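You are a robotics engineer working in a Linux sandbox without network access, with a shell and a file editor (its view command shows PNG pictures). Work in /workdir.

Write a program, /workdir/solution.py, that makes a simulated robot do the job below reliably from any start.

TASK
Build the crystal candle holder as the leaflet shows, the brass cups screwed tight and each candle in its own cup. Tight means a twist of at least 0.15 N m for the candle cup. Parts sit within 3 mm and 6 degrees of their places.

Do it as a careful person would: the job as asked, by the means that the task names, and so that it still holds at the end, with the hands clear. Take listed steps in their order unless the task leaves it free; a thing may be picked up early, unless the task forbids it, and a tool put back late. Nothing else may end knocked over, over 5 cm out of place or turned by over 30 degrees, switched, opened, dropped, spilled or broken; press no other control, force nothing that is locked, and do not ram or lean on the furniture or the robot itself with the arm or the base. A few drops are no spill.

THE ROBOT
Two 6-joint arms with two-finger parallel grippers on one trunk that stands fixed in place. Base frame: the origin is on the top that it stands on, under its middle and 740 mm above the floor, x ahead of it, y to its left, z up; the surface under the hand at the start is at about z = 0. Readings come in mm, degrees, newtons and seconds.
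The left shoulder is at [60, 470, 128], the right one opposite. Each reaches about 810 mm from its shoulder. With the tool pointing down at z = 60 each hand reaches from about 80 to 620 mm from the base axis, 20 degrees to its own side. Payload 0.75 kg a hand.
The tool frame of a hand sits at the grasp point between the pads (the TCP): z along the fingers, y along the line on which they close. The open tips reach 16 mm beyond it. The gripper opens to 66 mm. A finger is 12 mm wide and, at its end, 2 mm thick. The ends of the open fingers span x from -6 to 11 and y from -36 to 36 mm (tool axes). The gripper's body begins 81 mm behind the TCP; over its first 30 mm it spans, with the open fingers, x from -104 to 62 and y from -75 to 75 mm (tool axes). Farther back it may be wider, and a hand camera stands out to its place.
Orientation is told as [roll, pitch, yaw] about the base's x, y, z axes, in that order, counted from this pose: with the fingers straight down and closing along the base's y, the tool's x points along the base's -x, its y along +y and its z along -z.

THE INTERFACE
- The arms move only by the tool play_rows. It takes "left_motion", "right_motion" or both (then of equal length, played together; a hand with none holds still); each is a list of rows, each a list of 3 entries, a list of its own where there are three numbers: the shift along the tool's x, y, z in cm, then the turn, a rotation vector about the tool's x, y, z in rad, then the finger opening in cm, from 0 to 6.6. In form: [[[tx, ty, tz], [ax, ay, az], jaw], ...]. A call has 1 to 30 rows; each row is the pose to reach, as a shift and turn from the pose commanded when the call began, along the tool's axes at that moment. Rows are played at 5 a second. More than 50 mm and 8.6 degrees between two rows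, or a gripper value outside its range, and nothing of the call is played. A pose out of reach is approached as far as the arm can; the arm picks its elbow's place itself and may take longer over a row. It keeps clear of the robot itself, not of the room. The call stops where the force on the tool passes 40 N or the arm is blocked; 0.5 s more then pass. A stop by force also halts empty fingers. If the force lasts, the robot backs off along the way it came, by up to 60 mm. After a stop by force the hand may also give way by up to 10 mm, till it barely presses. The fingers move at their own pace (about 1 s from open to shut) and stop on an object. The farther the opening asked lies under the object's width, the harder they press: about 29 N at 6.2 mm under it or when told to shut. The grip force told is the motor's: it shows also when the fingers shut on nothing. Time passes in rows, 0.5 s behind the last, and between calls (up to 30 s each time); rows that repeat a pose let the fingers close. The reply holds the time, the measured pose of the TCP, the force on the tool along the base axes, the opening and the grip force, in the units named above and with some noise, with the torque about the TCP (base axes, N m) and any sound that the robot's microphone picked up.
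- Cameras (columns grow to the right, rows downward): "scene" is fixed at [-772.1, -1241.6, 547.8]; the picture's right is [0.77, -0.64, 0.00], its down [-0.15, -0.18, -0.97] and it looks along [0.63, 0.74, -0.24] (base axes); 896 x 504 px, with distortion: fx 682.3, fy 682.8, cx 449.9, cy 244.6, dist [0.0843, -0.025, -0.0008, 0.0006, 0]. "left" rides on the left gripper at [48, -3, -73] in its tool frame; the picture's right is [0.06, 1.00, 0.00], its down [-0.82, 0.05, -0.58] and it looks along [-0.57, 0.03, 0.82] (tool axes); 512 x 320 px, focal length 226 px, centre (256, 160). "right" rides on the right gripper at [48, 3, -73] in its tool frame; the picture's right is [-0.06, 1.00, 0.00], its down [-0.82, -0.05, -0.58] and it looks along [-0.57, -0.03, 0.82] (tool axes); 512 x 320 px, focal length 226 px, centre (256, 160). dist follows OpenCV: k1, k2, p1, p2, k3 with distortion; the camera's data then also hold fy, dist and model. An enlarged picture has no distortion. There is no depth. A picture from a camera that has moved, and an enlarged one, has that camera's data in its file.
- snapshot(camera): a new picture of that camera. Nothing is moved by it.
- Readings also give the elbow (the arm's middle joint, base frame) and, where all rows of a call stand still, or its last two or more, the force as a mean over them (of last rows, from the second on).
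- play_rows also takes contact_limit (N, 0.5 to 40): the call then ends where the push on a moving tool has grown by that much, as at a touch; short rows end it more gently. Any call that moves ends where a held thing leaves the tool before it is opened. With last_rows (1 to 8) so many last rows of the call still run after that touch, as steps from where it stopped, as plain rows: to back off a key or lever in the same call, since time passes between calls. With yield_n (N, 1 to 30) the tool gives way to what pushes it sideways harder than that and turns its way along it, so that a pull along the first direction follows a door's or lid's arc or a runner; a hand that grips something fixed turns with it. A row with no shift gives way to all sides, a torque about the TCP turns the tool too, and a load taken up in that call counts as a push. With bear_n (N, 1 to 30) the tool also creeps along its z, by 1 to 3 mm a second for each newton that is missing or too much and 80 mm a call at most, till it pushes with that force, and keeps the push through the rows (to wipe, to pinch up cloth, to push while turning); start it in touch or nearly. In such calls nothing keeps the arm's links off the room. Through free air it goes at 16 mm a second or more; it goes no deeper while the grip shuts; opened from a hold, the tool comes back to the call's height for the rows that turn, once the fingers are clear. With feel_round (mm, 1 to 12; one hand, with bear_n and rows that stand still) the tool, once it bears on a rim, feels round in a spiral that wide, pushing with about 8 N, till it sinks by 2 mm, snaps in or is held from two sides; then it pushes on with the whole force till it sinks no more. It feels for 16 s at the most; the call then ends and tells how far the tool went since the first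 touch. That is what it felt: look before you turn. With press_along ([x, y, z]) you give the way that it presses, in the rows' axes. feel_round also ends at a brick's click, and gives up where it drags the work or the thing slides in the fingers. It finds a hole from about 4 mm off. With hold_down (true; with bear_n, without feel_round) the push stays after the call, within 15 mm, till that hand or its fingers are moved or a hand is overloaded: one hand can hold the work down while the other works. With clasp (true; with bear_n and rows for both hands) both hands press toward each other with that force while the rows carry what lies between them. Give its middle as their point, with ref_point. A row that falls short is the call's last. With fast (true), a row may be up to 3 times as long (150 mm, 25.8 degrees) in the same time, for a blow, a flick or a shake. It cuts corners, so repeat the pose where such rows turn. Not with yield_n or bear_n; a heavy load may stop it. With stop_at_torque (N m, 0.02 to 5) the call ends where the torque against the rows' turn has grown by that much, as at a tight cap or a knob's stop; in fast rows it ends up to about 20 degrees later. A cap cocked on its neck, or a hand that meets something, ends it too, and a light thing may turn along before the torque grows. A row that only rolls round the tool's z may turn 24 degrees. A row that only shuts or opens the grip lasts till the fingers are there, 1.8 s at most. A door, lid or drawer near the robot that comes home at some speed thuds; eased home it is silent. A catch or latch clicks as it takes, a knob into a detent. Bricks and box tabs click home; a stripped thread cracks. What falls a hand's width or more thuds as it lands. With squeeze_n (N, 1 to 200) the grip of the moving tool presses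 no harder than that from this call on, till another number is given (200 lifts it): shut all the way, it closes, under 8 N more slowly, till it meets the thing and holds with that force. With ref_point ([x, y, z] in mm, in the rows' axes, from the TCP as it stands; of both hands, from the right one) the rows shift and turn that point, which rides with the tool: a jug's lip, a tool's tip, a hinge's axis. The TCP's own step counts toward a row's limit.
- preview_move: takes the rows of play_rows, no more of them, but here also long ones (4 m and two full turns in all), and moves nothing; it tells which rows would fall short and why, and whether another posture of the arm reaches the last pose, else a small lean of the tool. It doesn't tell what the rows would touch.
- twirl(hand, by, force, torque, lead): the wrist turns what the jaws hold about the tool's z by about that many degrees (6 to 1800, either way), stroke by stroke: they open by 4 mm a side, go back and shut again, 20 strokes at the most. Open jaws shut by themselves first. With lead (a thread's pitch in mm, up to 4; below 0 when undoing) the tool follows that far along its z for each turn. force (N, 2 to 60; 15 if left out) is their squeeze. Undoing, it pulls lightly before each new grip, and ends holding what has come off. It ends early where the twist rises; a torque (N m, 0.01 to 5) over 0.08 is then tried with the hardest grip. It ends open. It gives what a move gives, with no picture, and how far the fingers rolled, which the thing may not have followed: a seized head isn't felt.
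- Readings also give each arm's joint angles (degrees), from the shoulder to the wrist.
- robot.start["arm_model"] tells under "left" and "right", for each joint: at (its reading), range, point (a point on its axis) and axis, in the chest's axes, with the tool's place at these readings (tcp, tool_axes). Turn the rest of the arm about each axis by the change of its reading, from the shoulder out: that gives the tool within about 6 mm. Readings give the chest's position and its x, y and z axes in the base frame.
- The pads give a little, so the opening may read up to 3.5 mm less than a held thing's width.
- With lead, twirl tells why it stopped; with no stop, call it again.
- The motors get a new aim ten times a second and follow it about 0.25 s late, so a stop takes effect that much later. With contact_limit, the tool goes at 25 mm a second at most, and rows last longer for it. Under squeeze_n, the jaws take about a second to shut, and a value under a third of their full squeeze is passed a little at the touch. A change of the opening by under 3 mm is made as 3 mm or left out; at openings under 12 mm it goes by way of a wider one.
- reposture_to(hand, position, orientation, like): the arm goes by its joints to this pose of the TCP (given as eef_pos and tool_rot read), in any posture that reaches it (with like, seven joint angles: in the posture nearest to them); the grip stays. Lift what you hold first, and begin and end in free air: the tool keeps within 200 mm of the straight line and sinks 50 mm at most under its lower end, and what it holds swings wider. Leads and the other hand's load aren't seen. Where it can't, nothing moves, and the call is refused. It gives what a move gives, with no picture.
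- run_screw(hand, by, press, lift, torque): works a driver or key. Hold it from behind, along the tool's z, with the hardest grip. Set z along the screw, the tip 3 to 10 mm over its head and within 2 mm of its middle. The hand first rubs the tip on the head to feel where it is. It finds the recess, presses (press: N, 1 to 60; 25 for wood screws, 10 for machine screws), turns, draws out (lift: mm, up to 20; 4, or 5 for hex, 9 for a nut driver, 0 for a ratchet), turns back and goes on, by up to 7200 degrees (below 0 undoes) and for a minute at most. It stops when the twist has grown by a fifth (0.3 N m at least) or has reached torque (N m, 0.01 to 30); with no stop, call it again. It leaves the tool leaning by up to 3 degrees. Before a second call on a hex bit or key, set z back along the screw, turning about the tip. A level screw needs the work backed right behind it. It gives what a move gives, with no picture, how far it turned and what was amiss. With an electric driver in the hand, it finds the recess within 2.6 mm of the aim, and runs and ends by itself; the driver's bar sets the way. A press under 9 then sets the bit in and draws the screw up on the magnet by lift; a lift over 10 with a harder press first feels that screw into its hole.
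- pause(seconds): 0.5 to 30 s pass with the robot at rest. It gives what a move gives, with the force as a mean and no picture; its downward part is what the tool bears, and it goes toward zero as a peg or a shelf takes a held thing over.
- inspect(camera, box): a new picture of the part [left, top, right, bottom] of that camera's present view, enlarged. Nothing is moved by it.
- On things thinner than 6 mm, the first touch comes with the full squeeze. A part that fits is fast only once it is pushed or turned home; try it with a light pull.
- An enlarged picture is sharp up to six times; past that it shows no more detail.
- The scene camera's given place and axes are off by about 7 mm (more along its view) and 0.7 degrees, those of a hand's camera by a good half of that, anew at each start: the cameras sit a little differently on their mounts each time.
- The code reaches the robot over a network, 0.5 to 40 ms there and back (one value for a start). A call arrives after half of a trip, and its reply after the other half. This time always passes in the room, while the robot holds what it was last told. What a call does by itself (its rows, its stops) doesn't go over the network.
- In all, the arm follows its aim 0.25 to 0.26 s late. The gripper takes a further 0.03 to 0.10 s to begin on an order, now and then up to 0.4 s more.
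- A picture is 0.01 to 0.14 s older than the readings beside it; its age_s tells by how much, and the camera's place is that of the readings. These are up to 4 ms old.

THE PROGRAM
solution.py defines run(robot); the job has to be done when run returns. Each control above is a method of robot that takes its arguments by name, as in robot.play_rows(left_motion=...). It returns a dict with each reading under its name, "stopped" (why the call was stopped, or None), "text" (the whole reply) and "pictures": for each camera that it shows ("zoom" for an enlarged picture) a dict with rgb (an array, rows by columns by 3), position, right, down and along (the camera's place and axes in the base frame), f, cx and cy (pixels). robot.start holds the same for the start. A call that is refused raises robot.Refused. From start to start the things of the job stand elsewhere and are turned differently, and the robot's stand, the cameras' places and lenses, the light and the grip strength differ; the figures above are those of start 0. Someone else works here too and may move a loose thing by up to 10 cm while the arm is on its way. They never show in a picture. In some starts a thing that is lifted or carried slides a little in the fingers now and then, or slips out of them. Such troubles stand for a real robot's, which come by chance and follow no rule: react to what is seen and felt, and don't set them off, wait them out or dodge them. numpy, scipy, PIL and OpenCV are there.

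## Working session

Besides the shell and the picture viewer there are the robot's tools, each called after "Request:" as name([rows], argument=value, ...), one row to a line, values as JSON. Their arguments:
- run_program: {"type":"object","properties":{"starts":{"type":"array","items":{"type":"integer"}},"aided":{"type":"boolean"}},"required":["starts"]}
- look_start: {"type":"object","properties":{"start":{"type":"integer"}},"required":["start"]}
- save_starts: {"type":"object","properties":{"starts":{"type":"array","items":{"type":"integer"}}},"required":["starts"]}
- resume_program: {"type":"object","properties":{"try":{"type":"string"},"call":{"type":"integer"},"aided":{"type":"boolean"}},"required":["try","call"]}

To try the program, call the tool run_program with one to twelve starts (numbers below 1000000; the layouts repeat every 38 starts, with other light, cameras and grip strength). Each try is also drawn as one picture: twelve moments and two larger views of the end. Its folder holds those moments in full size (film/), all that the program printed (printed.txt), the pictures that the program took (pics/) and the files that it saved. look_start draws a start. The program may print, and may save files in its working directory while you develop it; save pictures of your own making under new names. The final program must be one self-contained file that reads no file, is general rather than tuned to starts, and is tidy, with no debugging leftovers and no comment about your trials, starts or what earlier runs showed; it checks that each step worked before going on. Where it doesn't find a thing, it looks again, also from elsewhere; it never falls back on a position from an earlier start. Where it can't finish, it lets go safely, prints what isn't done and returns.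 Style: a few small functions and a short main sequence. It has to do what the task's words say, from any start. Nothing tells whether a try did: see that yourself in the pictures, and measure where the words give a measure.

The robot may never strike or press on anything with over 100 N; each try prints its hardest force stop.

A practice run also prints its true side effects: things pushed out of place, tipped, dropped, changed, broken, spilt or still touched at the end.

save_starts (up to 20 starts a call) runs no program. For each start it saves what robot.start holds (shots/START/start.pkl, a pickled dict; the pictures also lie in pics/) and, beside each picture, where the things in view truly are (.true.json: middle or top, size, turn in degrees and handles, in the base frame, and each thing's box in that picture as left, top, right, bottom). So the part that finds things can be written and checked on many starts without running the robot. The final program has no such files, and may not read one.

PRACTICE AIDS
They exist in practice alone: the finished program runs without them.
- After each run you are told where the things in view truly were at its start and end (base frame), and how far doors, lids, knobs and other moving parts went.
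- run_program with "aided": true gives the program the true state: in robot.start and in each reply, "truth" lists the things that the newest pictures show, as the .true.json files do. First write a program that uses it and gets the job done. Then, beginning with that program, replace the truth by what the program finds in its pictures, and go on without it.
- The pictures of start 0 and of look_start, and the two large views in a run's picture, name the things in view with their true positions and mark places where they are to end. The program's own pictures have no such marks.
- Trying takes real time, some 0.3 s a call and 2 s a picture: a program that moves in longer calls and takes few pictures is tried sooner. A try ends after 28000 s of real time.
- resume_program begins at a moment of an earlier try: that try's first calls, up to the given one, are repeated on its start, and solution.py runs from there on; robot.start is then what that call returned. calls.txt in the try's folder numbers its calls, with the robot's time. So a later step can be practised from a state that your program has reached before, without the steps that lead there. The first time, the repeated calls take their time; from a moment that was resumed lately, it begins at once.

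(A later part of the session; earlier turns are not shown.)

```bash
cd /workdir && cat src/d_shape.py src/g_bench.py
```

```text
# ---------------------------------------------------------------- the parts, and fitting them to pictures

class Shape:
    """A solid of revolution. Its outline (radius, height) runs from the top's inside round to the bottom's."""

    def __init__(self, name, outline, smooth=False):
        self.name, self.outline, self.smooth = name, np.array(outline, float), smooth
        self.radius, self.top = self.outline.max(0)
        self.bottom = self.outline[:, 1].min()
        self.solid = np.zeros((int((self.top - self.bottom) * 4) + 4, int(self.radius * 4) + 3), np.uint8)
        cv2.fillPoly(self.solid, [np.round(self.cell(*self.outline.T)).astype(np.int32)], 1)
        self.solid = cv2.erode(self.solid, np.ones((3, 3)))

    def cell(self, r, z):
        return np.stack([r, z - self.bottom + 0.25], axis=-1) * 4

    def hides(self, points, eye):
        """Which of these points the solid hides from the eye (all in its own axes)."""
        way = points[:, None] + unit(eye - points)[:, None] * np.linspace(0.8, 7.5, 28)[:, None] ** 2
        cells = np.round(self.cell(norm(way[..., :2], axis=-1), way[..., 2])).astype(int)
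        cells = np.clip(cells, 0, np.array(self.solid.shape[::-1]) - 1)
        return self.solid[cells[..., 1], cells[..., 0]].any(1)

    @functools.cache
    def contour(self, distance, elevation):
        """Points on the edges seen from an eye in the x-z plane, each with the edge's direction (n by 6)."""
        return self.edges(distance * np.array([np.cos(elevation), 0, np.sin(elevation)]))

    def edges(self, eye):
        pieces = [flanks(a, b, eye) for a, b in itertools.pairwise(self.outline) if b[1] < a[1]]
        for i in np.nonzero(self.outline[:, 0])[0]:
            circle = ring(*self.outline[i])
            if self.smooth:
                circle = circle[faces(circle, *self.outline[i - 1:i + 1], eye) != faces(circle, *self.outline[i:i + 2], eye)]
            pieces.append(circle)
        edges = np.concatenate(pieces)
        return edges[~self.hides(edges[:, :3], eye)]


class Ball(Shape):
    """A glass ball with two flats and a bore: its silhouette and the bore are what shows."""

    def edges(self, eye):
        near, a = self.radius / norm(eye), np.linspace(0, 2 * np.pi, 120, endpoint=False)[:, None]
        outward = np.cos(a) * Y + np.sin(a) * np.cross(unit(eye), Y)
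        circle = np.c_[self.radius * (near * unit(eye) + np.sqrt(1 - near ** 2) * outward), np.cross(unit(eye), outward)]
        flats = np.r_[ring(*self.outline[0]), ring(*self.outline[-1])]
        rims = (np.sign(flats[:, 2]) * eye[2] > self.top) != (flats[:, :3] @ eye > self.radius ** 2)
        return np.r_[circle[np.abs(circle[:, 2]) < self.top], flats[rims], flanks((3.6, 18), (3.6, -18), eye),
                     ring(4.6, self.top), ring(4.6, self.bottom)]


class Planted(Shape):
    """A candle whose foot is hidden in the rack or in a cup."""

    def edges(self, eye):
        edges = np.r_[super().edges(eye), ring(*self.outline[1])]
        return edges[edges[:, 2] > -20]


def ring(r, z):
    a = np.linspace(0, 2 * np.pi, int(np.clip(3 * r, 12, 60)), endpoint=False)
    return np.c_[r * np.cos(a), r * np.sin(a), z + 0 * a, -np.sin(a), np.cos(a), 0 * a]


def faces(circle, a, b, eye):
    """Where on this circle the cone from outline point a to b is turned toward the eye."""
    normals = (a[1] - b[1]) * unit(circle[:, :3] * [1, 1, 0]) + (b[0] - a[0]) * UP
    return (normals * (eye - circle[:, :3])).sum(1) > 0


def flanks(a, b, eye):
    """The two straight silhouette lines of the cone from outline point a to b."""
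    cosine = (a[0] + (b[0] - a[0]) * (eye[2] - a[1]) / (b[1] - a[1])) / (eye[0] + 1e-9)
    if abs(cosine) >= 1:
        return np.zeros((0, 6))
    start, end = (np.array([r * cosine, r * np.sqrt(1 - cosine ** 2), z]) for r, z in (a, b))
    count = int(norm(np.cross(end - start, unit(eye))) / 2 + 0.5)
    line = np.c_[np.linspace(start, end, 2 * count + 1)[1::2], np.tile(unit(end - start), (count, 1))]
    return np.r_[line, line * [1, -1, 1, 1, -1, 1]]


BALL = Ball("ball", [(12, 19), (22.5, 0), (12, -19)])
SPOOL = Shape("spool", [(3.6, 6), (4.6, 7), (12, 7), (13, 4), (10.2, 2.4), (10.2, -2.4), (13, -4), (12, -7),
                        (4.6, -7), (3.6, -6)])
DISH = Shape("dish", [(3.6, 0), (4.6, 1), (21, 1), (25.5, 7), (27, 7), (27, 1.5), (13, -5), (12, -7),
                      (4.6, -7), (3.6, -6)])
CUP = Shape("cup", [(0, -2), (11.2, -2), (11.2, 15.5), (12.4, 17), (14.9, 17), (14.9, -5), (10.6, -17),
                    (4.5, -17), (3.3, -15.8), (0, -9)])
CANDLE = Shape("candle", [(0, 45), (2.7, 45), (9.7, 37.3), (10.6, 4), (10.6, -43.5), (9.5, -45), (0, -45)], smooth=True)
PLANTED = Planted("candle", CANDLE.outline, smooth=True)
COLLAR = Shape("collar", [(3, 0), (14.5, 0), (14.5, -2), (12, -6), (19, -10.5), (19, -14), (0, -14)])
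RODS = {name: Shape("rod", [(0, 0), (2.2, 0), (3, -0.8), (3, -length), (0, -length)])
        for name, length in dict(medium=107, tall=159, short=55).items()}


class Part:
    """A shape at a place."""

    def __init__(self, shape, centre, axis=UP, score=0.0):
        self.shape, self.centre, self.axis, self.score = shape, np.array(centre, float), axis, score

    def moved(self, T):
        return Part(self.shape, apply(T, self.centre), T[:3, :3] @ self.axis, self.score)

    def nudged(self, step):
        """Shifted by the first three numbers and turned by the last three."""
        return Part(self.shape, self.centre + step[:3], turn(step[3:]) @ self.axis)

    def contour(self, eye):
        sight = eye - self.centre
        level = unit(sight - sight @ self.axis * self.axis + 1e-3 * across(self.axis)[0])
        axes = np.array([level, np.cross(self.axis, level), self.axis])
        elevation = np.round((np.pi / 2 - angle(sight, self.axis)) / 0.04) * 0.04
        edges = self.shape.contour(np.exp(np.round(np.log(norm(sight)) * 8) / 8), elevation)
        return self.centre + edges[:, :3] @ axes, edges[:, 3:] @ axes


def agreement(parts, pictures, steps, blur):
    """How well the pictures' edges follow the parts' (0 to 1) after each of these small common steps."""
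    total, count = np.zeros(len(steps)), 0
    middle = np.mean([part.centre for part in parts], axis=0)
    for picture in pictures:
        points, alongs = (np.concatenate(v) for v in zip(*(part.contour(picture.eye) for part in parts)))
        shown = picture.shows(points)
        if shown.sum() < 8:
            continue
        points, alongs = points[shown], alongs[shown]
        pixels = picture.project(points)
        direction = unit(picture.project(points + 0.1 * alongs) - pixels) @ [1, 1j]
        motions = np.r_[np.repeat(np.eye(3)[:, None], len(points), 1), np.cross(np.eye(3)[:, None], points - middle)]
        slopes = (picture.project(points + 1e-3 * motions) - pixels) / 1e-3
        places = pixels + np.tensordot(steps, slopes, 1)
        edges = picture.edges_at(places, blur * np.median(norm(slopes[:3], axis=-1).max(0)))
        total -= (edges @ np.conj(direction) ** 2).real
        count += len(points)
    return total / max(count, 30)


def outermost(parts, pictures, steps, blur):
    """Agreement for glass close by, which shows rings inside its outline too, but none outside it."""
    nearer = np.r_[2.5 * unit(pictures[0].eye - parts[0].centre), 0, 0, 0]
    outside = np.maximum(0, agreement(parts, pictures, steps + nearer, blur)) if blur < 0.25 else 0
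    return agreement(parts, pictures, steps, blur) - outside


def fit(parts, pictures, spread, measure=agreement, rounds=12, finest=0.1):
    """Move the parts together, by about the spread (6 by n) at most, until they match the pictures."""
    random, spread = np.random.default_rng(0), np.atleast_2d(spread)
    reach = max(part.shape.radius for part in parts)
    done, width = np.zeros(len(spread)), np.eye(len(spread))
    for _ in range(rounds):
        tries = random.normal(size=(300, len(spread))) @ width
        steps = tries @ spread
        blur = max(finest, 0.3 * (steps * np.r_[1, 1, 1, np.full(3, reach)]).std(0).max())
        scores = measure(parts, pictures, steps, blur)
        scores -= 0.005 * scores.max() * norm(done + tries, axis=1) ** 2
        best = tries[np.argsort(-scores)[:20]]
        done += best.mean(0)
        width = np.linalg.cholesky(0.8 * np.atleast_2d(np.cov(best.T)) + 0.2 * width.T @ width).T
        step, middle = best.mean(0) @ spread, np.mean([part.centre for part in parts], axis=0)
        move = frame(middle + step[:3] - turn(step[3:]) @ middle, turn(step[3:]))
        parts = [part.moved(move) for part in parts]
    for part in parts:
        part.score = measure([part], pictures, np.zeros((1, 6)), finest)[0]
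    return parts


def fit_part(part, pictures, spread):
    """Fit a single part. Of a standing candle only the upper half counts."""
    shape = PLANTED if part.shape is CANDLE and part.axis[2] == 1 else part.shape
    seen = fit([Part(shape, part.centre, part.axis)], pictures, spread)[0]
    return Part(part.shape, seen.centre, seen.axis, seen.score)


def freedom(shift, tilt=0.0, axis=UP):
    """A spread for `fit`: shifts along x, y and z, and tilts of the axis."""
    rows = np.r_[np.c_[np.diag(np.broadcast_to(shift, 3)), np.zeros((3, 3))],
                 np.c_[np.zeros((2, 3)), tilt * np.array(across(axis))]]
    return rows[rows.any(1)]




# ---------------------------------------------------------------- what is where

STOCK = {BALL: 6, SPOOL: 3, DISH: 3, CUP: 3, CANDLE: 3}
COLOURS = dict(medium="green", tall="cream", short="pink")  # from the least red to the reddest
THREAD = 3.5  # how far above its seat a cup rests before it is screwed


class Bench:
    """The things on the bench, as far as the pictures have shown them."""

    def __init__(self, pictures):
        self.mat = find_mat(pictures)
        self.rods = find_rods(pictures, self.mat)
        self.origin = self.rods["tall"].centre.copy()
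        self.slots = find_slots(pictures, self.mat)
        self.stacks = {name: [] for name in self.rods}
        self.seen, self.candles, self.empty, self.setbacks = [], {}, [], 0
        self.take_stock(pictures)

    def holder(self):
        """The rods, their collars and all that has been put on them."""
        rods = list(self.rods.values())
        return rods + [Part(COLLAR, [*rod.centre[:2], COLLAR_TOP]) for rod in rods] + sum(self.stacks.values(), [])

    def follow_holder(self, pictures):
        """Find the holder again, which may have been pushed."""
        parts, pivot = self.holder(), self.rods["tall"].centre
        turns = [frame(pivot - R @ pivot, R) for R in map(turn, np.outer(rad(np.arange(-15, 16, 3)), UP))]
        finds = [search([part.moved(T) for part in parts], pictures, 40, 2.5) for T in turns]
        for part, found in zip(parts, fit(max(finds, key=lambda found: found[0].score), pictures, SLIDING)):
            part.centre[:2] = found.centre[:2]

    def take_stock(self, pictures):
        """Find the parts that are still loose; candles get their names by the order of their colours."""
        vacant = distances(plan_points(22.0), self.furniture()) > 10
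        self.seen = [part for part in find_loose(pictures, self.mat, vacant)
                     if distances(part.centre, self.furniture()) > part.shape.radius - 3
                     and (part.score > 0.25 or all(norm(part.centre - place) > 20 for place in self.empty))]
        colours = [colour for rod, colour in COLOURS.items() if CANDLE not in (part.shape for part in self.stacks[rod])]
        candles = [candle for candle in (refit(slot, pictures, 2) for slot in self.slots) if candle.score > 0.18]
        if len(candles) < len(colours):
            candles += find_stray_candles(pictures, self.mat, vacant)
        candles = sorted(candles[:len(colours)], key=lambda candle: redness(candle, pictures))
        self.candles = dict(zip(colours if len(candles) == len(colours) else itertools.count(), candles))

    def loose(self, shape):
        """The likeliest of the parts seen, as many as there are left of their kind."""
        used = sum(part.shape is shape for stack in self.stacks.values() for part in stack)
        return [part for part in self.seen if part.shape is shape][:STOCK[shape] - used]

    def parts_for(self, shape, rod):
        if shape is CANDLE:
            return [candle for colour, candle in self.candles.items() if colour == COLOURS[rod]]
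        return self.loose(shape)

    def furniture(self):
        """The base, the rack, the leaflet, the window, the wall, and the robot's mast and feet."""
        x, y, _ = self.origin
        medium, tall, short = (rod.centre * [1, 1, 0] for rod in self.rods.values())
        blocks = [block(tall, [0, 102, 29], 48, swing(Y, medium - short)), block([*self.slots[1].centre[:2], 0], [23, 73, 38]),
                  block([x + 205, y + 8, 125], [12, 210, 155], R=turn(rad(30) * Y)),
                  box([x + 200, y - 200, 0], [x + 320, y + 220, 130]), box([x + 310, -900, 0], [1500, 900, 900]),
                  box([-900, y + 575, 0], [1500, 900, 900]), block([-5, 0, 0], [0, 0, 600], 50)]
        for x, y, _ in SHOULDER.values():
            blocks += [block([x, y, 0], [0, 0, 28], 105), block([x, y, 0], [0, 0, 175], 58),
                       block([x - 110, y, 0], [70, 75, 90])]
        return blocks

    def ground(self):
        return [box([-900, -900, -100], [1500, 900, 0]), box([*self.mat[0], -100], [*self.mat[1], MAT_TOP])]

    def obstacles(self, arm, without=None):
        parts = [part for shape in STOCK for part in self.loose(shape)] + list(self.candles.values()) + self.holder()
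        other_arm = block(-SHOULDER[arm.side] * Y, [600, 120, 600])
        return self.furniture() + self.ground() + [other_arm] + [envelope(p) for p in parts if p is not without]

    def seat(self, shape, rod, raised=0.0):
        """Where the next part on this rod belongs."""
        rise = {BALL: 38, SPOOL: 14, DISH: 8, CUP: 15}
        floor = COLLAR_TOP + sum(rise[part.shape] for part in self.stacks[rod])
        return Part(shape, [*self.rods[rod].centre[:2], floor - shape.bottom + raised])

    def rod_under(self, goal):
        return next((name for name, rod in self.rods.items() if norm(rod.centre[:2] - goal.centre[:2]) < 10), None)

    def entry(self, goal):
        """How far above its goal a part meets the rod's tip or the cup's rim."""
        rod = self.rod_under(goal)
        if rod is None:
            return 0.0
        return self.rods[rod].centre[2] + 25.5 * (goal.shape is CANDLE) - goal.centre[2] - goal.shape.bottom

    def free_spots(self, shape):
        """The shape, standing at places with room round them; first those that both arms reach."""
        places = PLAN[::5, ::5].reshape(-1, 2)
        places = places[np.all([level(self.mat, places + step) == level(self.mat, places) for step in (-35, 35)], 0)]
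        things = self.furniture() + [envelope(part) for kind in STOCK for part in self.loose(kind)]
        room = distances(np.c_[places, np.full(len(places), 20.0)], things) - shape.radius
        far = np.max([norm(places - shoulder[:2], axis=1) for shoulder in SHOULDER.values()], axis=0)
        spots = []
        for i in np.argsort(far - 3 * np.minimum(room, 60) + 2 * np.maximum(0, 160 - norm(places, axis=1))):
            if room[i] > 20 and places[i, 0] > 60 and all(norm(places[i] - spot) > 45 for spot in spots):
                spots.append(places[i])
        return [resting(shape, spot, level(self.mat, spot)) for spot in spots]

    def add(self, part, rod):
        """Note a part, meant for this rod, that has been put down on the bench."""
        if part.shape is CANDLE:
            self.candles[COLOURS[rod]] = part
        else:
            self.seen.insert(0, part)

    def replace(self, old, new):
        """Note that a part has turned up elsewhere, or (None) that it is no longer loose."""
        self.seen = [new if part is old else part for part in self.seen if new or part is not old]
        self.candles = {colour: new if candle is old else candle for colour, candle in self.candles.items()
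                        if new or candle is not old}
```

```bash
cd /workdir && cat src/c_calib.py src/f_find.py
```

```text
# ---------------------------------------------------------------- calibration on the mat's grid

MAT_TOP, GRID = 9.0, 20.0
SURVEY = {
    "left": [[-3, -13, 86, -25, 89, -155], [-52, -15, 101, -22, 70, -128], [-12, -12, 80, -3, 110, 13],
             [-36, -9, 85, 33, 102, 58], [-28, 9, 57, -15, 106, 95], [-61, -14, 87, -16, 106, 70],
             [-62, -13, 81, 2, 111, 127], [-67, -14, 93, 27, 78, 136], [-2, -29, 103, -11, 109, 80]],
    "right": [[27, -33, 100, 0, 108, -71], [84, -20, 97, -31, 84, -111], [51, 8, 57, 4, 111, -70],
              [29, 11, 57, 11, 109, -3], [62, -28, 98, 19, 111, 24], [48, -27, 106, 32, 84, 85],
              [42, 16, 54, 31, 105, 141], [43, 7, 64, -7, 81, 139], [5, -23, 103, 29, 77, 126]]}
PARKED = rad([0, -15, 90, 0, 100, 0])
ERROR_SPREAD = np.r_[rad([3, 0.7, 0.7, 5, 4, 3]), 15, 15, 1, 4, 4, 4, rad([0.4, 0.4, 0.3, 0.5, 0.5])]


def mat_colour(rgb):
    r, g, b = cv2.split(cv2.GaussianBlur(rgb.astype(np.float32), (0, 0), 2))
    total = r + g + b + 1
    return ((g - r) / total > 0.06) & ((g - b) / total > -0.05) & (total > 90)


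def grid_marks(picture):
    """Pieces of the mat's thin light lines: both ends of each, as rays in the camera's axes."""
    grey = cv2.GaussianBlur(np.log(picture.rgb.sum(2, dtype=np.float32) + 20), (0, 0), 1.5)
    gx, gy, xx, xy, yy = (cv2.Sobel(grey, cv2.CV_32F, a, b) / (8 if a + b == 1 else 4)
                          for a, b in ((1, 0), (0, 1), (2, 0), (1, 1), (0, 2)))
    spread = np.hypot((xx - yy) / 2, xy)
    crest, flank = (xx + yy) / 2 - spread, (xx + yy) / 2 + spread
    normal = np.exp(0.5j * np.arctan2(-2 * xy, yy - xx))
    off = -(gx * normal.real + gy * normal.imag) / np.minimum(crest, -1e-6)
    on = cv2.erode(mat_colour(picture.rgb) * picture.seamless, np.ones((9, 9))) > 0
    on &= (crest < -0.004) & (np.abs(flank) < -0.3 * crest) & (np.abs(off) < 0.7)
    count, label = cv2.connectedComponents(on.astype(np.uint8))
    v, u = np.nonzero(on)
    point, label = u + 1j * v + (off * normal)[on], label[on]
    size = np.bincount(label, minlength=count)

    def mean(values):
        return (np.bincount(label, values.real, count) + 1j * np.bincount(label, values.imag, count)) / np.maximum(size, 1)

    middle = mean(point)
    along, scatter = mean((point - middle[label]) ** 2), mean(np.abs(point - middle[label]) ** 2).real
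    good = (np.abs(along) > 16) & (scatter - np.abs(along) < 0.5)
    ends = (middle + np.sqrt(3 * along) * [[-1], [1]] - complex(*picture.centre))[:, good].T / picture.f
    return np.stack([ends.real, ends.imag, np.ones(ends.shape)], axis=-1)


def calibrate(arm, pictures):
    """Fit the arm's errors so that the grid is square and regular in all views."""
    marks = [(picture, grid_marks(picture)) for picture in pictures]
    if sum(len(rays) for _, rays in marks) < 200:
        raise Trouble(f"the {arm.side} camera does not show the mat's grid")

    def on_mat(error):
        arm.error = error
        ends = []
        for picture, rays in marks:
            picture.place(arm)
            rays = rays @ picture.pose[:3, :3].T
            ends.append(picture.eye[:2] + rays[..., :2] * (MAT_TOP - picture.eye[2]) / np.minimum(rays[..., 2:], -0.05))
        return np.concatenate(ends)

    def bearings(error):
        return np.angle(np.diff(on_mat(error), axis=1)[:, 0] @ [1, 1j])

    def places(error):
        return on_mat(error)[square, :, family[square]]

    def misfit(ends):
        return np.r_[(ends.mean(1) + GRID / 2) % GRID - GRID / 2, ends[:, 0] - ends[:, 1]]

    def fit(residual, error, scales):
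        for scale in scales:
            error = gauss_newton(residual, error, ERROR_SPREAD, scale, weight=0.5)
        return error

    def scales(widths):
        return [np.repeat([width, 0.3], square.sum()) for width in widths]

    level = fit(lambda error: np.sin(4 * bearings(error)) / 4, np.zeros(17), [0.3, 0.1, 0.04, 0.02])
    square = np.abs(np.sin(2 * bearings(level))) < 0.15
    family = (np.abs(np.cos(bearings(level))) > 0.7).astype(int)
    at_level, slopes = places(level), jacobian(places, level, ERROR_SPREAD)

    def roughly(error):
        return misfit(at_level + slopes @ ((error - level) / ERROR_SPREAD))

    doubt = ERROR_SPREAD * np.r_[0.2, 0.5, 0.5, 0.02, 0.05, 0.2, 0.5, 0.5, np.ones(4), np.zeros(5)]
    guesses = level + np.random.default_rng(0).normal(size=(40, 17)) * doubt
    best = min((fit(roughly, guess, scales([5, 2])) for guess in guesses),
               key=lambda error: np.minimum(np.abs(roughly(error)), 2).sum())
    error = fit(lambda error: misfit(places(error)), best, scales([2, 1, 0.5]))
    error[6:8] = (error[6:8] + GRID / 2) % GRID - GRID / 2
    share = np.mean(np.abs(misfit(places(error))[:square.sum()]) < 1)
    if share < 0.85:
        arm.error = np.zeros(17)
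        raise Trouble(f"the {arm.side} arm's views of the grid do not agree")
    for picture in pictures:
        picture.place(arm)
    return share


def jacobian(function, x, steps):
    y = function(x)
    return np.stack([function(x + 1e-4 * step) - y for step in np.diag(steps)], axis=-1) / 1e-4


def gauss_newton(residual, x, spread, scale, weight=1.0, rounds=3):
    """Robust least squares; x is expected within `spread` of zero, residuals within `scale`."""
    for _ in range(rounds):
        r, J = residual(x) / scale, jacobian(lambda x: residual(x) / scale, x, spread)
        w = weight / (1 + r * r) ** 1.5
        x = x - spread * np.linalg.solve(J.T @ (J * w[:, None]) + np.eye(len(x)), J.T @ (w * r) + x / spread)
    return x


# ---------------------------------------------------------------- finding things

CELL = 2.0
PLAN = np.stack(np.meshgrid(np.arange(-110, 700, CELL), np.arange(-420, 540, CELL), indexing="ij"), axis=-1)
COLLAR_TOP, ROD_PITCH, RACK_FLOOR, RACK_PITCH = 42.5, 100.0, 14.0, 45.0
SLIDING = np.r_[freedom([3, 3, 0.5]), [[0, 0, 0, 0, 0, 0.01]]]


def plan_points(z):
    return np.dstack([PLAN, np.broadcast_to(z, PLAN.shape[:2])])


def overlooks(picture, points):
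    """Which of the points the picture shows from above, rather than from the side."""
    return picture.shows(points) & (unit(picture.eye - points)[..., 2] > 0.65)


def showing(pictures, point):
    return [picture for picture in pictures if overlooks(picture, np.array([point]))[0]]


def find_mat(pictures):
    """Two opposite corners of the mat."""
    points, votes = plan_points(MAT_TOP), 0
    for picture in pictures:
        pixels = picture.project(points).astype(np.float32)
        on_mat = cv2.remap(mat_colour(picture.rgb).astype(np.uint8), pixels, None, cv2.INTER_NEAREST)
        votes = votes + overlooks(picture, points) * np.where(on_mat, 2, -1)
    mask = ndimage.binary_opening(votes > 0, iterations=2)
    if mask.sum() < 5000:
        raise Trouble("the mat is not to be seen")
    rows, columns = [np.nonzero(size > 0.3 * size.max())[0][[0, -1]] for size in (mask.sum(1), mask.sum(0))]
    return PLAN[rows, columns]


def search(parts, pictures, reach, step=2.0):
    """Shift the parts over the bench, by up to `reach`, to where they match the pictures best."""
    line = np.arange(-reach, reach + 0.1, step)
    steps = np.array([[x, y, 0, 0, 0, 0] for x in line for y in line])
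    scores = agreement(parts, pictures, steps, 0.7 * step).reshape(len(line), -1)
    scores -= np.maximum(*(np.quantile(scores, 0.25, axis, keepdims=True) for axis in (0, 1)))  # long straight edges
    return [Part(part.shape, part.centre + steps[scores.argmax(), :3], part.axis, scores.max()) for part in parts]


def sweep(parts, pictures, mat, name):
    """Search the whole mat for a group of parts that is given round the origin."""
    tiles = itertools.product(np.arange(mat[0, 0] + 50, mat[1, 0], 60), np.arange(mat[0, 1] + 90, mat[1, 1] - 60, 60))
    finds = [search([part.moved(frame([x, y, 0])) for part in parts], showing(pictures, [x, y, 60]), 30, 3)
             for x, y in tiles]
    finds = [fit(found, pictures, SLIDING) for found in sorted(finds, key=lambda found: -found[0].score)[:3]]
    best = max(finds, key=lambda found: sum(part.score for part in found))
    if np.mean([part.score for part in best]) < 0.18:
        raise Trouble(f"the {name} are not to be seen")
    return best


def find_rods(pictures, mat):
    """The three rods, each placed by its tip."""
    feet = COLLAR_TOP * UP + ROD_PITCH * np.array([Y, 0 * Y, -Y])
    parts = [Part(rod, foot - rod.bottom * UP) for rod, foot in zip(RODS.values(), feet)]
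    return dict(zip(RODS, sweep(parts + [Part(COLLAR, foot) for foot in feet], pictures, mat, "rods")))


def find_slots(pictures, mat):
    """The three candles as they stand in their rack."""
    row = [Part(CANDLE, [0, n * RACK_PITCH, RACK_FLOOR - CANDLE.bottom]) for n in (-1, 0, 1)]
    return sweep(row, pictures, mat, "candles")


def redness(candle, pictures):
    """How much redder than green the candle is, where the pictures are not overexposed."""
    ratios = []
    for picture in pictures:
        sideways = unit(np.cross(candle.axis, picture.eye - candle.centre))
        points = np.array([candle.centre + up * candle.axis + out * sideways for up in range(0, 38, 3) for out in range(-6, 7, 3)])
        u, v = picture.project(points[picture.shows(points)]).astype(int).T
        ratios += [(r + 1.0) / (g + 1.0) for r, g, b in picture.rgb[v, u] if max(r, g, b) < 245]
    return np.median(ratios or [1.0])


def align(arms, pictures):
    """The grid leaves each arm's place open by whole squares; the holder, which both see, settles that."""
    mat = find_mat(pictures)
    left, right = (find_rods([p for p in pictures if p.side == arm.side], mat)["tall"].centre[:2] for arm in arms)
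    arms[1].error[6:8] += GRID * np.round((left - right) / GRID)
    common = (arms[0].error[6:8] + arms[1].error[6:8]) / 2
    for arm in arms:
        arm.error[6:8] -= common
        for picture in pictures:
            if picture.side == arm.side:
                picture.place(arm)


def plan_edges(pictures, heights):
    """The edges that the pictures show at these heights, in the plan: real along x and y, imaginary askew."""
    points, field, count = plan_points(heights), 0, 0
    for picture in pictures:
        seen, pixels = overlooks(picture, points), picture.project(points)
        along_x = unit(picture.project(points + X) - pixels) @ [1, 1j]
        edges = picture.edges_at(pixels, picture.f / (picture.eye[2] - 20))
        field, count = field + seen * edges * np.conj(along_x) ** 2, count + seen
    return field / np.sqrt(count * (count + 1.0) + 1e-6)


def roundness(edges, radius):
    """For each cell of the plan, how much the edges circle round it at about this radius."""
    offset = CELL * (np.arange(-18, 19)[:, None] - 1j * np.arange(-18, 19))
    band = np.exp(-((np.abs(offset) - radius) / 2.5) ** 2)
    return cv2.filter2D(edges, -1, 2 * band * np.sin(2 * np.angle(offset)) / band.sum())


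def brassy(redder, yellower, brighter):
    return np.clip(yellower, 0, 0.5)


def waxy(redder, yellower, brighter):
    return (np.hypot(redder, yellower) > 0.1) & (redder + yellower > -0.45) & (yellower < 0.15) & (brighter > -0.3)


def tinted(pictures, heights, tint, blur):
    """For each cell of the plan, a tint that the pictures show at these heights, judged against the bench's wood."""
    points, total, count = plan_points(heights), np.zeros(heights.shape), 0
    for picture in pictures:
        seen, pixels = overlooks(picture, points), picture.project(points).astype(np.float32)
        r, g, b = cv2.split(np.log(cv2.remap(cv2.blur(picture.rgb, (5, 5)), pixels, None, cv2.INTER_LINEAR) + 15.0))
        wood = seen & (r > g + 0.05)
        if wood.sum() > 500:
            total, count = total + seen * tint(*(c - np.median(c[wood]) for c in (r - g, g - b, g))), count + seen
    return cv2.GaussianBlur(total / np.maximum(count, 1), (0, 0), blur / CELL)


def peaks(strength, least):
    """The places in the plan where the strength peaks, strongest first."""
    peak = (strength == ndimage.maximum_filter(strength, 15)) & (strength > least)
    return PLAN[peak][np.argsort(-strength[peak])]


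def level(mat, place):
    return MAT_TOP * np.all((place > mat[0]) & (place < mat[1]), axis=-1)


def resting(shape, place, ground, azimuth=0.0, tilt=0.0):
    """The shape as it stands on the ground with its axis leaning so."""
    r, z = shape.outline.T
    height = np.max(r * np.sin(tilt) - z * np.cos(tilt))
    if shape is BALL and np.cos(tilt) * shape.radius < shape.top:
        height = shape.radius
    return Part(shape, np.r_[place, ground + height], turn(azimuth * UP) @ turn(tilt * Y) @ UP)


def ways_to_lie(shape, place, mat):
    """Upright, on its side, or leaning off the mat's edge."""
    ways = [(ground, 0, 0) for ground in {level(mat, place + step) for step in (-14, 0, 14)}]
    lying = {BALL: itertools.chain(itertools.product(range(0, 360, 40), [55]), itertools.product(range(0, 180, 30), [90])),
             SPOOL: itertools.product(range(0, 180, 15), [90]), CUP: itertools.product(range(0, 360, 15), [90]),
             CANDLE: itertools.product(range(0, 360, 8), [90])}
    ways += [(level(mat, place), *way) for way in lying.get(shape, ())]
    for azimuth, outward in zip((0, 90, 180, 270), (X, Y, -X, -Y)):
        if level(mat, place - shape.radius * outward[:2]) > level(mat, place + shape.radius * outward[:2]):
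            ways += [(0, azimuth, tilt) for tilt in (14, 26, 38)]
    return [resting(shape, place, ground, *rad(angles)) for ground, *angles in ways]


def refit(part, pictures, shift):
    """Fit a part that lies on the bench, leaving it only the freedom that it has there."""
    if part.axis[2] == 1:
        spread = freedom([shift, shift, 0.3])
    elif abs(part.axis[2]) < 1e-6 and part.shape is not BALL:
        spread = np.r_[freedom([shift, shift, 0.3]), [[0, 0, 0, 0, 0, 0.12]]]
    else:
        spread = freedom([shift, shift, 2.5 if part.axis[2] > 0.75 else 0.3], 0.15, part.axis)
    return fit_part(part, pictures, spread)


def merit(part):
    return part.score + 0.02 * (part.axis[2] == 1)


def examine(shapes, place, mat, pictures, reach=16, step=2.0):
    """The part that best explains what the pictures show near this place."""
    rough = [search([way], pictures, reach, step)[0] for shape in shapes for way in ways_to_lie(shape, place, mat)]
    rough = sorted(rough, key=merit, reverse=True)
    return max((refit(part, pictures, 1.5) for part in rough[:4 if rough[0].score > 0.08 else 1]), key=merit)


def find_loose(pictures, mat, vacant):
    """All balls, spools, dishes and cups that seem to lie in the vacant cells of the plan, likeliest first."""
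    def at(place, shapes):
        views = showing(pictures, [*place, 20])
        part = examine(shapes, place, mat, views)
        part.score *= len(views) / (len(views) + 0.5)
        return part

    ground = level(mat, PLAN)
    parts = [at(place, [CUP]) for place in peaks(tinted(pictures, ground + 17, brassy, 6) * vacant, 0.16)[:4]]
    high, low = (plan_edges(pictures, ground + height).imag for height in (19, 14))  # the grid and the grain run square
    strength = np.max([1.3 * roundness(high, 22.5), roundness(high, 16), roundness(low, 13)], axis=0)
    others = [at(place, [BALL, SPOOL, DISH]) for place in peaks(strength * vacant, 0.06)[:32]]
    for part in sorted(others, key=lambda part: -part.score):
        if all(norm(part.centre - p.centre) > 0.8 * (part.shape.radius + p.shape.radius) for p in parts):
            parts.append(part)
    return sorted((part for part in parts if part.score > 0.08), key=lambda part: -part.score)


def find_stray_candles(pictures, mat, vacant):
    """What seem to be candles lying or standing in the vacant cells of the plan, likeliest first."""
    blobs, _ = ndimage.label((tinted(pictures, level(mat, PLAN) + 12, waxy, 4) > 0.55) & vacant)
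    places = [PLAN[blobs == blob].mean(0) for blob, size in enumerate(np.bincount(blobs.ravel())) if 15 < size < 800]
    candles = [examine([CANDLE], place, mat, showing(pictures, [*place, 20]), reach=20) for place in places]
    return sorted((candle for candle in candles if candle.score > 0.42), key=lambda candle: -candle.score)
```

```bash
cd /workdir && cat lab.py mk.py ed.py lg.sh tr.sh resume.py; cat dev.py; ls runs | tail -20
```

```text
import pickle,time,os,glob
np.set_printoptions(precision=2,suppress=True,linewidth=200)
def dump(name,obj):
    def conv(o):
        if isinstance(o,Picture): return dict(PIC={k:(cv2.imencode('.png',v)[1] if k in('rgb','seamless') else v) for k,v in o.__dict__.items() if k not in('clear','edges')})
        if isinstance(o,Part): return dict(PART=(o.shape.name,o.centre,o.axis,o.score))
        if isinstance(o,(list,tuple)): return [conv(x) for x in o]
        if isinstance(o,dict): return {k:conv(v) for k,v in o.items()}
        return o
    pickle.dump(conv(obj),open(name,'wb'))
NC=[0]; T0=time.time(); LOOKS=[]
def log(*a): open('log.txt','a').write(' '.join(map(str,a))+'\n')
def pp(p): return f'{p.shape.name} {p.centre.round(1)} ax {p.axis} s {p.score:.2f}'
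class Counting:
    def __init__(s,r): s.r=r; s.start=r.start; s.Refused=r.Refused
    def __getattr__(s,n):
        def f(**k):
            NC[0]+=1; r=getattr(s.r,n)(**k)
            if n=='preview_move' and 'every row' not in r['text']: log('    preview',r['text'][:230].replace('\n',' '))
            return r
        return f
_call=Arm.call
def logged(self,name,**k):
    if 'feel_round' in k: log('FEEL')
    r=_call(self,name,**k); rows=k.get(self.side+'_motion',[])
    extra=[l for l in self.reading['text'].splitlines() if not l.startswith(('left_','right_','chest','time_s')) and 'joints allow' not in l]
    log(f"    #{NC[0]} t{self.reading['time_s']:.0f} {self.side[0]} {name} { {a:b for a,b in k.items() if 'motion' not in a and name!='reposture_to'} or ''} r{len(rows)} p{self.pose()[:3,3].round(1)} q{np.degrees(self.read_joints()).round()} F{self.get('contact_force')} M{self.get('wrist_torque')} w{self.width()} {extra or ''}")
    return r
Arm.call=logged
def wrap(name,before=None,after=None):
    f=globals()[name]
    def g(*a,**k):
        if before: before(*a,**k)
        try: r=f(*a,**k)
        except Trouble as t:
            log(f'  !! {name}: {t}'); raise
        if after: after(r,*a,**k)
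        return r
    globals()[name]=g
_look_at=Arm.look_at
def look_at(self,*a):
    p=_look_at(self,*a); p.n=NC[0]; LOOKS[:]=[p]; return p
Arm.look_at=look_at
def keep(tag,pics,**k):
    os.makedirs('looks',exist_ok=True); dump(f'looks/{pics[-1].n:04d}_{tag}.pkl',dict(pics=pics,**k))
def _bench(self,pictures,init=Bench.__init__):
    init(self,pictures); log('rods',[r.centre for r in self.rods.values()],'candles',{k:c.centre for k,c in self.candles.items()})
Bench.__init__=_bench
wrap('calibrate',before=lambda arm,pics:dump(f'views_{arm.side}.pkl',pics) if 0 else log('marks',sum(len(grid_marks(p)) for p in pics)))
wrap('align',before=lambda arms,pics:dump('survey.pkl',dict(V={a.side:[p for p in pics if p.side==a.side] for a in arms},err={a.side:a.error for a in arms})),after=lambda r,arms,pics:log('errors',[a.error.round(5).tolist() for a in arms]))
wrap('calibrate',after=lambda r,*a:log('calibrate',round(r,3)))
def save_state(bench,arms,shape,*r):
    log('STEP',shape.name,*r,f'call {NC[0]} real {time.time()-T0:.0f}')
    os.makedirs('states',exist_ok=True)
    dump(f'states/{NC[0]}.pkl',dict(bench=bench.__dict__,arms=[{k:v for k,v in a.__dict__.items() if k!='robot'} for a in arms],step=(shape.name,)+r))
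wrap('assemble',before=save_state)
wrap('choose',after=lambda r,*a:log(f'  plan {r[0].ease:.2f} {r[0].arm.side} {pp(r[0].part)} slant {np.degrees(angle(-r[0].pose[:3,2],r[0].part.axis)):.0f} -> {r[0].goal.centre.round(1)}'))
wrap('locate',before=lambda b,p,pics:keep('locate',pics,part=p,mat=b.mat),after=lambda r,b,p,pics:log(f'  locate {pp(r)} moved {r.centre-p.centre}'))
H=[0]
def _hand(r,arm):
    h,r=H[0],arm.held; keep('hand',LOOKS,held=h,out=r); log(f'  in hand {pp(r)} moved {r.centre-h.centre} {np.degrees(np.cross(h.axis,r.axis))} world {pp(r.moved(arm.pose()))}')
wrap('look_in_hand',before=lambda arm:H.__setitem__(0,arm.held),after=_hand)
def _seat(g,pics,*a,**k):
    r=fit_part(g,pics,freedom(1,.02) if g.shape is CANDLE else freedom([1,1,2],.03)); log(f'  seat {pp(r)} off {r.centre-g.centre}')
    if len(pics)==1: keep('seat',pics,goal=g,out=r)
wrap('seated',before=_seat)
wrap('tighten',after=lambda r,*a:log('  tighten',r))
wrap('screw',before=lambda b,arms,rod:log('  screw',[(a.side,round(w[0],2),np.degrees(w[2]).round(),w[1] is not None and np.degrees(a.joints(w[1])).round()) for a in arms for w in [way_to_screw(b,a,b.stacks[rod][-1])]]))
for _n in('take','put','choose'): wrap(_n)
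wrap('recover',before=lambda *a:log('RECOVER'))
_fh=Bench.follow_holder
def follow_holder(self,p):
    _fh(self,p); log('  holder',[r.centre for r in self.rods.values()])
Bench.follow_holder=follow_holder
_stock=Bench.take_stock
def take_stock(self,pics):
    dump(f'stock{NC[0]}.pkl',dict(pics=pics,bench=self.__dict__)) if NC[0]>170 and len(glob.glob('stock*'))<3 else 0
    _stock(self,pics)
    for s in STOCK:
        for p in self.loose(s): log('  stock',pp(p))
    for k,p in self.candles.items(): log('  stock',k,pp(p))
Bench.take_stock=take_stock
_follow=Arm.follow; CTRL=[]
def follow(self,way,*a,**k):
    _follow(self,way,*a,**k); e=(self.pose()-self.pose_at(way[-1]))[:3,3]
    log(f'          err {e.round(1)} trim {np.degrees(self.trim)}')
    if 0: open('ctrl.txt','a').write(repr([self.side,self.joints().tolist(),solve(self.side,self.aim).tolist(),self.heading.tolist(),list(map(float,way[-1])),self.held.shape.name if self.held else ''])+'\n')
Arm.follow=follow
_run=run
def run(robot): _run(Counting(robot))
def restore(robot,path):
    S={s.name:s for s in STOCK}
    def conv(o):
        if isinstance(o,dict) and 'PART' in o:
            n,c,ax,sc=o['PART']; return Part(S[n] if n in S else min(RODS.values(),key=lambda r:abs(COLLAR_TOP-r.bottom-c[2])),c,ax,sc)
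        if isinstance(o,list): return [conv(x) for x in o]
        if isinstance(o,dict): return {k:conv(v) for k,v in o.items()}
        return o
    D=conv(pickle.loads(path)); robot=Counting(robot); NC[0]=D.get('call',0)
    bench=Bench.__new__(Bench); bench.__dict__.update(D['bench'])
    arms=[Arm(robot,s) for s in SHOULDER]
    for a,d in zip(arms,D['arms']): a.__dict__.update(d)
    if not hasattr(bench,'slots'): bench.slots=[Part(CANDLE,bench.rack+n*45*Y) for n in(-1,0,1)]; bench.empty=[]
    bench.setbacks=0
    if not hasattr(bench,'origin'): bench.origin=bench.rods['tall'].centre.copy()
    return bench,arms
"""mk.py [try call [extra.py]]: builds solution.py; with a try and call, one that resumes there"""
import sys,glob,pickle
s=''.join(open(f).read() for f in sorted(glob.glob('/workdir/src/*.py')))+open('/workdir/lab.py').read()
if len(sys.argv)>2:
    D=pickle.load(open(f'/workdir/runs/{sys.argv[1]}/states/{sys.argv[2]}.pkl','rb')); D['call']=int(sys.argv[2])
    s+=f'\nSTATE={pickle.dumps(D)!r}\n'
    s+=open(sys.argv[3]).read() if len(sys.argv)>3 else open('/workdir/resume.py').read()
open('/workdir/solution.py','w').write(s)
def sub(f,a,b):
    s=open(f).read(); assert a in s,(f,a); open(f,'w').write(s.replace(a,b))
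def cut(f,a,b,new):
    s=open(f).read(); i=s.index(a); j=s.index(b,i) if b else len(s); open(f,'w').write(s[:i]+new+s[j:])
#!/bin/bash
# lg.sh run from-pattern count
grep -v preview /workdir/runs/$1/log.txt | sed -n "/$2/,\$p" | python -c "
import sys,re
out=[]
for l in sys.stdin:
    l=l.rstrip()
    if l.strip().startswith('err'): out[-1]+=' '+l.strip().split(' trim')[0]
    else: out.append(l)
for l in out: print(re.sub(r' +',' ',l).replace('play_rows ','').replace('[ ','[').replace('. ',' ').replace('.]',']')[:${4:-260}])
" | head -${3:-60}
#!/bin/bash
# tr.sh run [before]: the troubles of a run with what led to them
grep -v '^    ' runs/$1/log.txt | grep -v "stock\|holder\|^RECOVER\|^errors\|^rods" | grep -B${2:-5} '!!' | sed 's/ ax \[0\. 0\. 1\.\]//; s/  */ /g' | uniq | cut -c1-${3:-150}
def run(robot):
    bench,arms=restore(robot,STATE)
    for step in remaining(bench.stacks):
        assemble(bench,arms,*step)
    check_candles(bench,arms); print(remaining(bench.stacks))
import os;os.environ["OMP_NUM_THREADS"]=os.environ["OPENBLAS_NUM_THREADS"]="1"
import glob,pickle,time,sys,json
for _f in sorted(glob.glob('/workdir/src/*.py')): exec(compile(open(_f).read(),_f,'exec'))
from montage import montage
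np.set_printoptions(precision=2,suppress=True,linewidth=200)
def load(name):
    def conv(o):
        if isinstance(o,dict) and 'PIC' in o:
            p=Picture.__new__(Picture); p.__dict__.update({k:(cv2.imdecode(v,-1) if k in('rgb','seamless') and v.ndim<3 and min(v.shape+(1,)*(v.ndim==1))==1 else v) for k,v in o['PIC'].items()}); p.__dict__.setdefault('seamless',np.ones(p.rgb.shape[:2],np.uint8)); return p
        if isinstance(o,(list,tuple)): return [conv(x) for x in o]
        if isinstance(o,dict): return {k:conv(v) for k,v in o.items()}
        return o
    return conv(pickle.load(open(name,'rb')))
class FakeRobot: start={}
def fake(side,err=None):
    a=Arm(FakeRobot,side)
    if err is not None: a.error=err
    return a
def bgr(p): return p.rgb[...,::-1].copy()

def draw(p,parts,gamma=.7,fing=False):
    O=(255*(bgr(p)/255.)**gamma).astype(np.uint8)
    for part in parts:
        pts,_=part.contour(p.eye); ok=p.shows(pts)
        for (u,v),k in zip(p.project(pts),ok):
            if abs(u)<5000 and abs(v)<5000: cv2.circle(O,(int(u*16),int(v*16)),14,(0,0,255) if k else (255,0,0),-1,cv2.LINE_AA,4)
    if fing: cv2.drawContours(O,cv2.findContours(p.clear.astype(np.uint8),cv2.RETR_LIST,cv2.CHAIN_APPROX_NONE)[0],-1,(0,255,0))
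    return O
def pp(p): return f'{p.shape.name} {p.centre} tilt {np.degrees(angle(p.axis,UP)):.1f} ax {p.axis} s {p.score:.2f}'
def survey_of(path):
    D=load(path); arms=[fake(s,D['err'][s].copy()) for s in('left','right')]
    pics=[p for s in('left','right') for p in D['V'][s]]
    return arms,pics
def truth_of(n):
    th={}
    for f in glob.glob(f'/workdir/shots/{n%38}/pics/*.true.json'):
        for t in json.load(open(f))['things']: th[(t['name'],tuple(t['centre']))]=t
    return list(th.values())
def mosaic(pics,z=15):
    P=plan_points(z); best=np.zeros(P.shape[:2]); O=np.zeros(P.shape,np.uint8)
    for p in pics:
        w=p.shows(P)*unit(p.eye-P)[...,2]; m=w>best; best[m]=w[m]
        O[m]=cv2.remap(cv2.blur(bgr(p),(3,3)),p.project(P).astype(np.float32),None,1)[m]
    return O
def aligned(path):
    arms,pics=survey_of(path); align(arms,pics); return arms,pics
cv2.setNumThreads(1)
def crops(pics,c,r=35,size=200,parts=None,k=6):
    out=[]
    for p in sorted(pics,key=lambda p:-unit(p.eye-c)[2]):
        if p.shows(np.array([c]))[0] and len(out)<k:
            u,v=p.project(np.array(c,float)); h=p.f*r/norm(p.eye-c); s=size/2/h
            out.append(cv2.warpAffine(draw(p,parts or [],.9),np.array([[s,0,size/2-s*u],[0,s,size/2-s*v]]),(size,size),flags=cv2.INTER_CUBIC))
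    return out+[np.zeros((size,size,3),np.uint8)]*(k-len(out))
def bench_of(n):
    D=pickle.load(open(f'/workdir/benches/{n}.pkl','rb')); S={s.name:s for s in STOCK}
    B=Bench.__new__(Bench); B.mat=D['mat']; B.rods={k:Part(RODS[k],*p[1:]) for k,p in D['rods'].items()}
    B.candles={k:Part(CANDLE,*p[1:]) for k,p in D['candles'].items()}; B.rack=np.mean([c.centre for c in B.candles.values()],0)
    B.stacks={k:[] for k in B.rods}; B.seen=[Part(S[p[0]],*p[1:]) for p in D['seen']]
    return B,[fake(s,e) for s,e in zip(('left','right'),D['err'])]
_load=load
def load(name):
    S={s.name:s for s in STOCK}
    def conv(o):
        if isinstance(o,dict) and 'PART' in o: return Part(S[o['PART'][0]],*o['PART'][1:])
        if isinstance(o,list): return [conv(x) for x in o]
        if isinstance(o,dict): return {k:conv(v) for k,v in o.items()}
        return o
    return conv(_load(name))
def state_of(run,call):
    S={s.name:s for s in STOCK}
    def conv(o):
        if isinstance(o,dict) and 'PART' in o:
            n,c,ax,sc=o['PART']; return Part(S[n] if n in S else min(RODS.values(),key=lambda r:abs(COLLAR_TOP-r.bottom-c[2])),c,ax,sc)
        if isinstance(o,list): return [conv(x) for x in o]
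        if isinstance(o,dict): return {k:conv(v) for k,v in o.items()}
        return o
    D=conv(pickle.load(open(f'/workdir/runs/{run}/states/{call}.pkl','rb')) if call else _load(run))
    B=Bench.__new__(Bench); B.__dict__.update(D['bench'])
    if not call: return B,D['pics']
    arms=[fake(s) for s in SHOULDER]
    for a,d in zip(arms,D['arms']): a.__dict__.update(d)
    return B,arms
019_start41
019_start5
020_start38
021_start38
022_start38
023_start38
024_start38
025_start38
026_start11
026_start19
026_start2
026_start4
027_start38
028_start22
028_start31
028_start40
028_start42
028_start51
028_start79
029_start38
```

```bash
cd /workdir && ./tr.sh 028_start42 4 | head -30; grep -n "out of reach" runs/028_start42/log.txt runs/028_start31/log.txt | grep -v preview | cut -c1-520; grep -c preview runs/028_*/log.txt; grep -h preview runs/028_*/log.txt | sed 's/[0-9]\+/N/g' | cut -c1-200 | sort | uniq -c | sort -rn | head
```

```text
STEP spool tall call 363 real 358
 plan 0.39 left spool [175.2 423.5 7. ] s 0.33 slant 30 -> [399.5 73.2 139.5]
 locate spool [174.6 424.2 6.9] s 0.52 moved [-0.64 0.75 -0.1 ]
 locate spool [174.6 424.1 7. ] s 0.49 moved [ 0. -0.11 0.09]
 !! take: the left arm was stopped: out of reach
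 in hand spool [-3.6 0.3 11.1] ax [ 0.81 -0. -0.59] s 0.51 moved [-1.82 0.28 0.58] [ -0.18 -22.8 -0.16] world spool [176.1 423.3 44.7] ax [-0.39 0.11 
 in hand spool [-3.4 0.2 10.9] ax [ 0.8 0. -0.6] s 0.51 moved [ 0.23 -0.05 -0.23] [0.11 0.67 0.14] world spool [177.1 423.5 62.3] ax [-0.39 0.1 0.91] 
 in hand spool [-3.5 0.2 11. ] ax [ 0.81 0. -0.59] s 0.51 moved [-0.1 -0.01 0.04] [-0.03 -0.69 -0.04] world spool [176.5 423.8 78.5] ax [-0.4 0.1 0.91
 !! recover: the hands could not be cleared
 !! assemble: the hands could not be cleared
runs/028_start42/log.txt:445:    #376 t384 l play_rows  r4 p[176.6 423.4  38.1] q[-20.  -6. 144.  -0.  72.  -4.] F[ -0.3   0.6 -11.5] M[-0.09 -0.17  0.  ] w23.8 ["left hand out of reach, approached as far as the arm can: row 3 (row 3: the arm would meet the robot's body; short by 4.0 mm and 0.0 degrees)"]
runs/028_start42/log.txt:447:  !! take: the left arm was stopped: out of reach
runs/028_start42/log.txt:464:    #391 t413 l play_rows {'contact_limit': 10} r10 p[182.2 422.1  88.7] q[-20. -15. 140.  -0.  84.  -5.] F[1.1 0.  1.7] M[ 0.02  0.06 -0.01] w23.8 ["left hand out of reach, approached as far as the arm can: row 1 (row 1: the arm would meet the robot's body; short by 6.0 mm and 1.0 degrees)"]
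runs/028_start31/log.txt:333:    #309 t308 l play_rows  r4 p[232.7 450.3  25.5] q[ -37.   -4.  148.   27.   61. -146.] F[-0.4 -0.7  1.5] M[0.02 0.04 0.02] w59.1 ["left hand out of reach, approached as far as the arm can: row 4 (row 4: the arm would meet the robot's body; short by 4.0 mm and 0.0 degrees)"]
runs/028_start31/log.txt:336:  !! take: the left arm was stopped: out of reach
runs/028_start22/log.txt:287
runs/028_start31/log.txt:13
runs/028_start40/log.txt:43
runs/028_start42/log.txt:0
runs/028_start51/log.txt:11
runs/028_start79/log.txt:91
    143     preview left hand would fall short: row N, N, N, N, N, N, N, N, N, N, N, N (row N: the arm would meet the other arm; short by N.N mm and N.N degrees; no clear posture reaches the last pose from he
    101     preview left hand would fall short: row N, N, N, N, N, N, N, N, N, N, N (row N: the arm would meet the other arm; short by N.N mm and N.N degrees; no clear posture reaches the last pose from here;
     65     preview left hand would fall short: row N, N, N, N, N, N, N, N, N, N, N, N, N (row N: the arm would meet the other arm; short by N.N mm and N.N degrees; no clear posture reaches the last pose from
     25     preview left hand would fall short: row N, N, N, N, N, N, N, N, N, N, N (row N: the arm would meet the other arm; short by N.N mm and N.N degrees; no clear posture reaches the last pose from here)
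     23     preview left hand would fall short: row N, N, N, N, N, N, N, N, N, N (row N: the arm would meet the other arm; short by N.N mm and N.N degrees; no clear posture reaches the last pose from here; it
     18     preview left hand would fall short: row N, N, N, N, N, N, N, N, N, N, N, N, N, N (row N: the arm would meet the other arm; short by N.N mm and N.N degrees; another posture of the arm reaches the l
     11     preview left hand would fall short: row N, N, N, N, N, N, N, N, N, N, N, N, N, N (row N: the arm would meet the other arm; short by N.N mm and N.N degrees; no clear posture reaches the last pose f
      8     preview left hand would fall short: row N, N, N, N, N, N, N, N, N, N, N, N (row N: the arm would meet the other arm; short by N.N mm and N.N degrees; another posture of the arm reaches the last po
      7     preview left hand would fall short: row N, N, N, N, N, N, N, N, N, N, N, N, N (row N: the arm would meet the other arm; short by N.N mm and N.N degrees; another posture of the arm reaches the last
      7     preview left hand would fall short: row N, N, N, N, N, N, N, N, N (row N: the arm would meet the other arm; short by N.N mm and N.N degrees; no clear posture reaches the last pose from here; it do
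```

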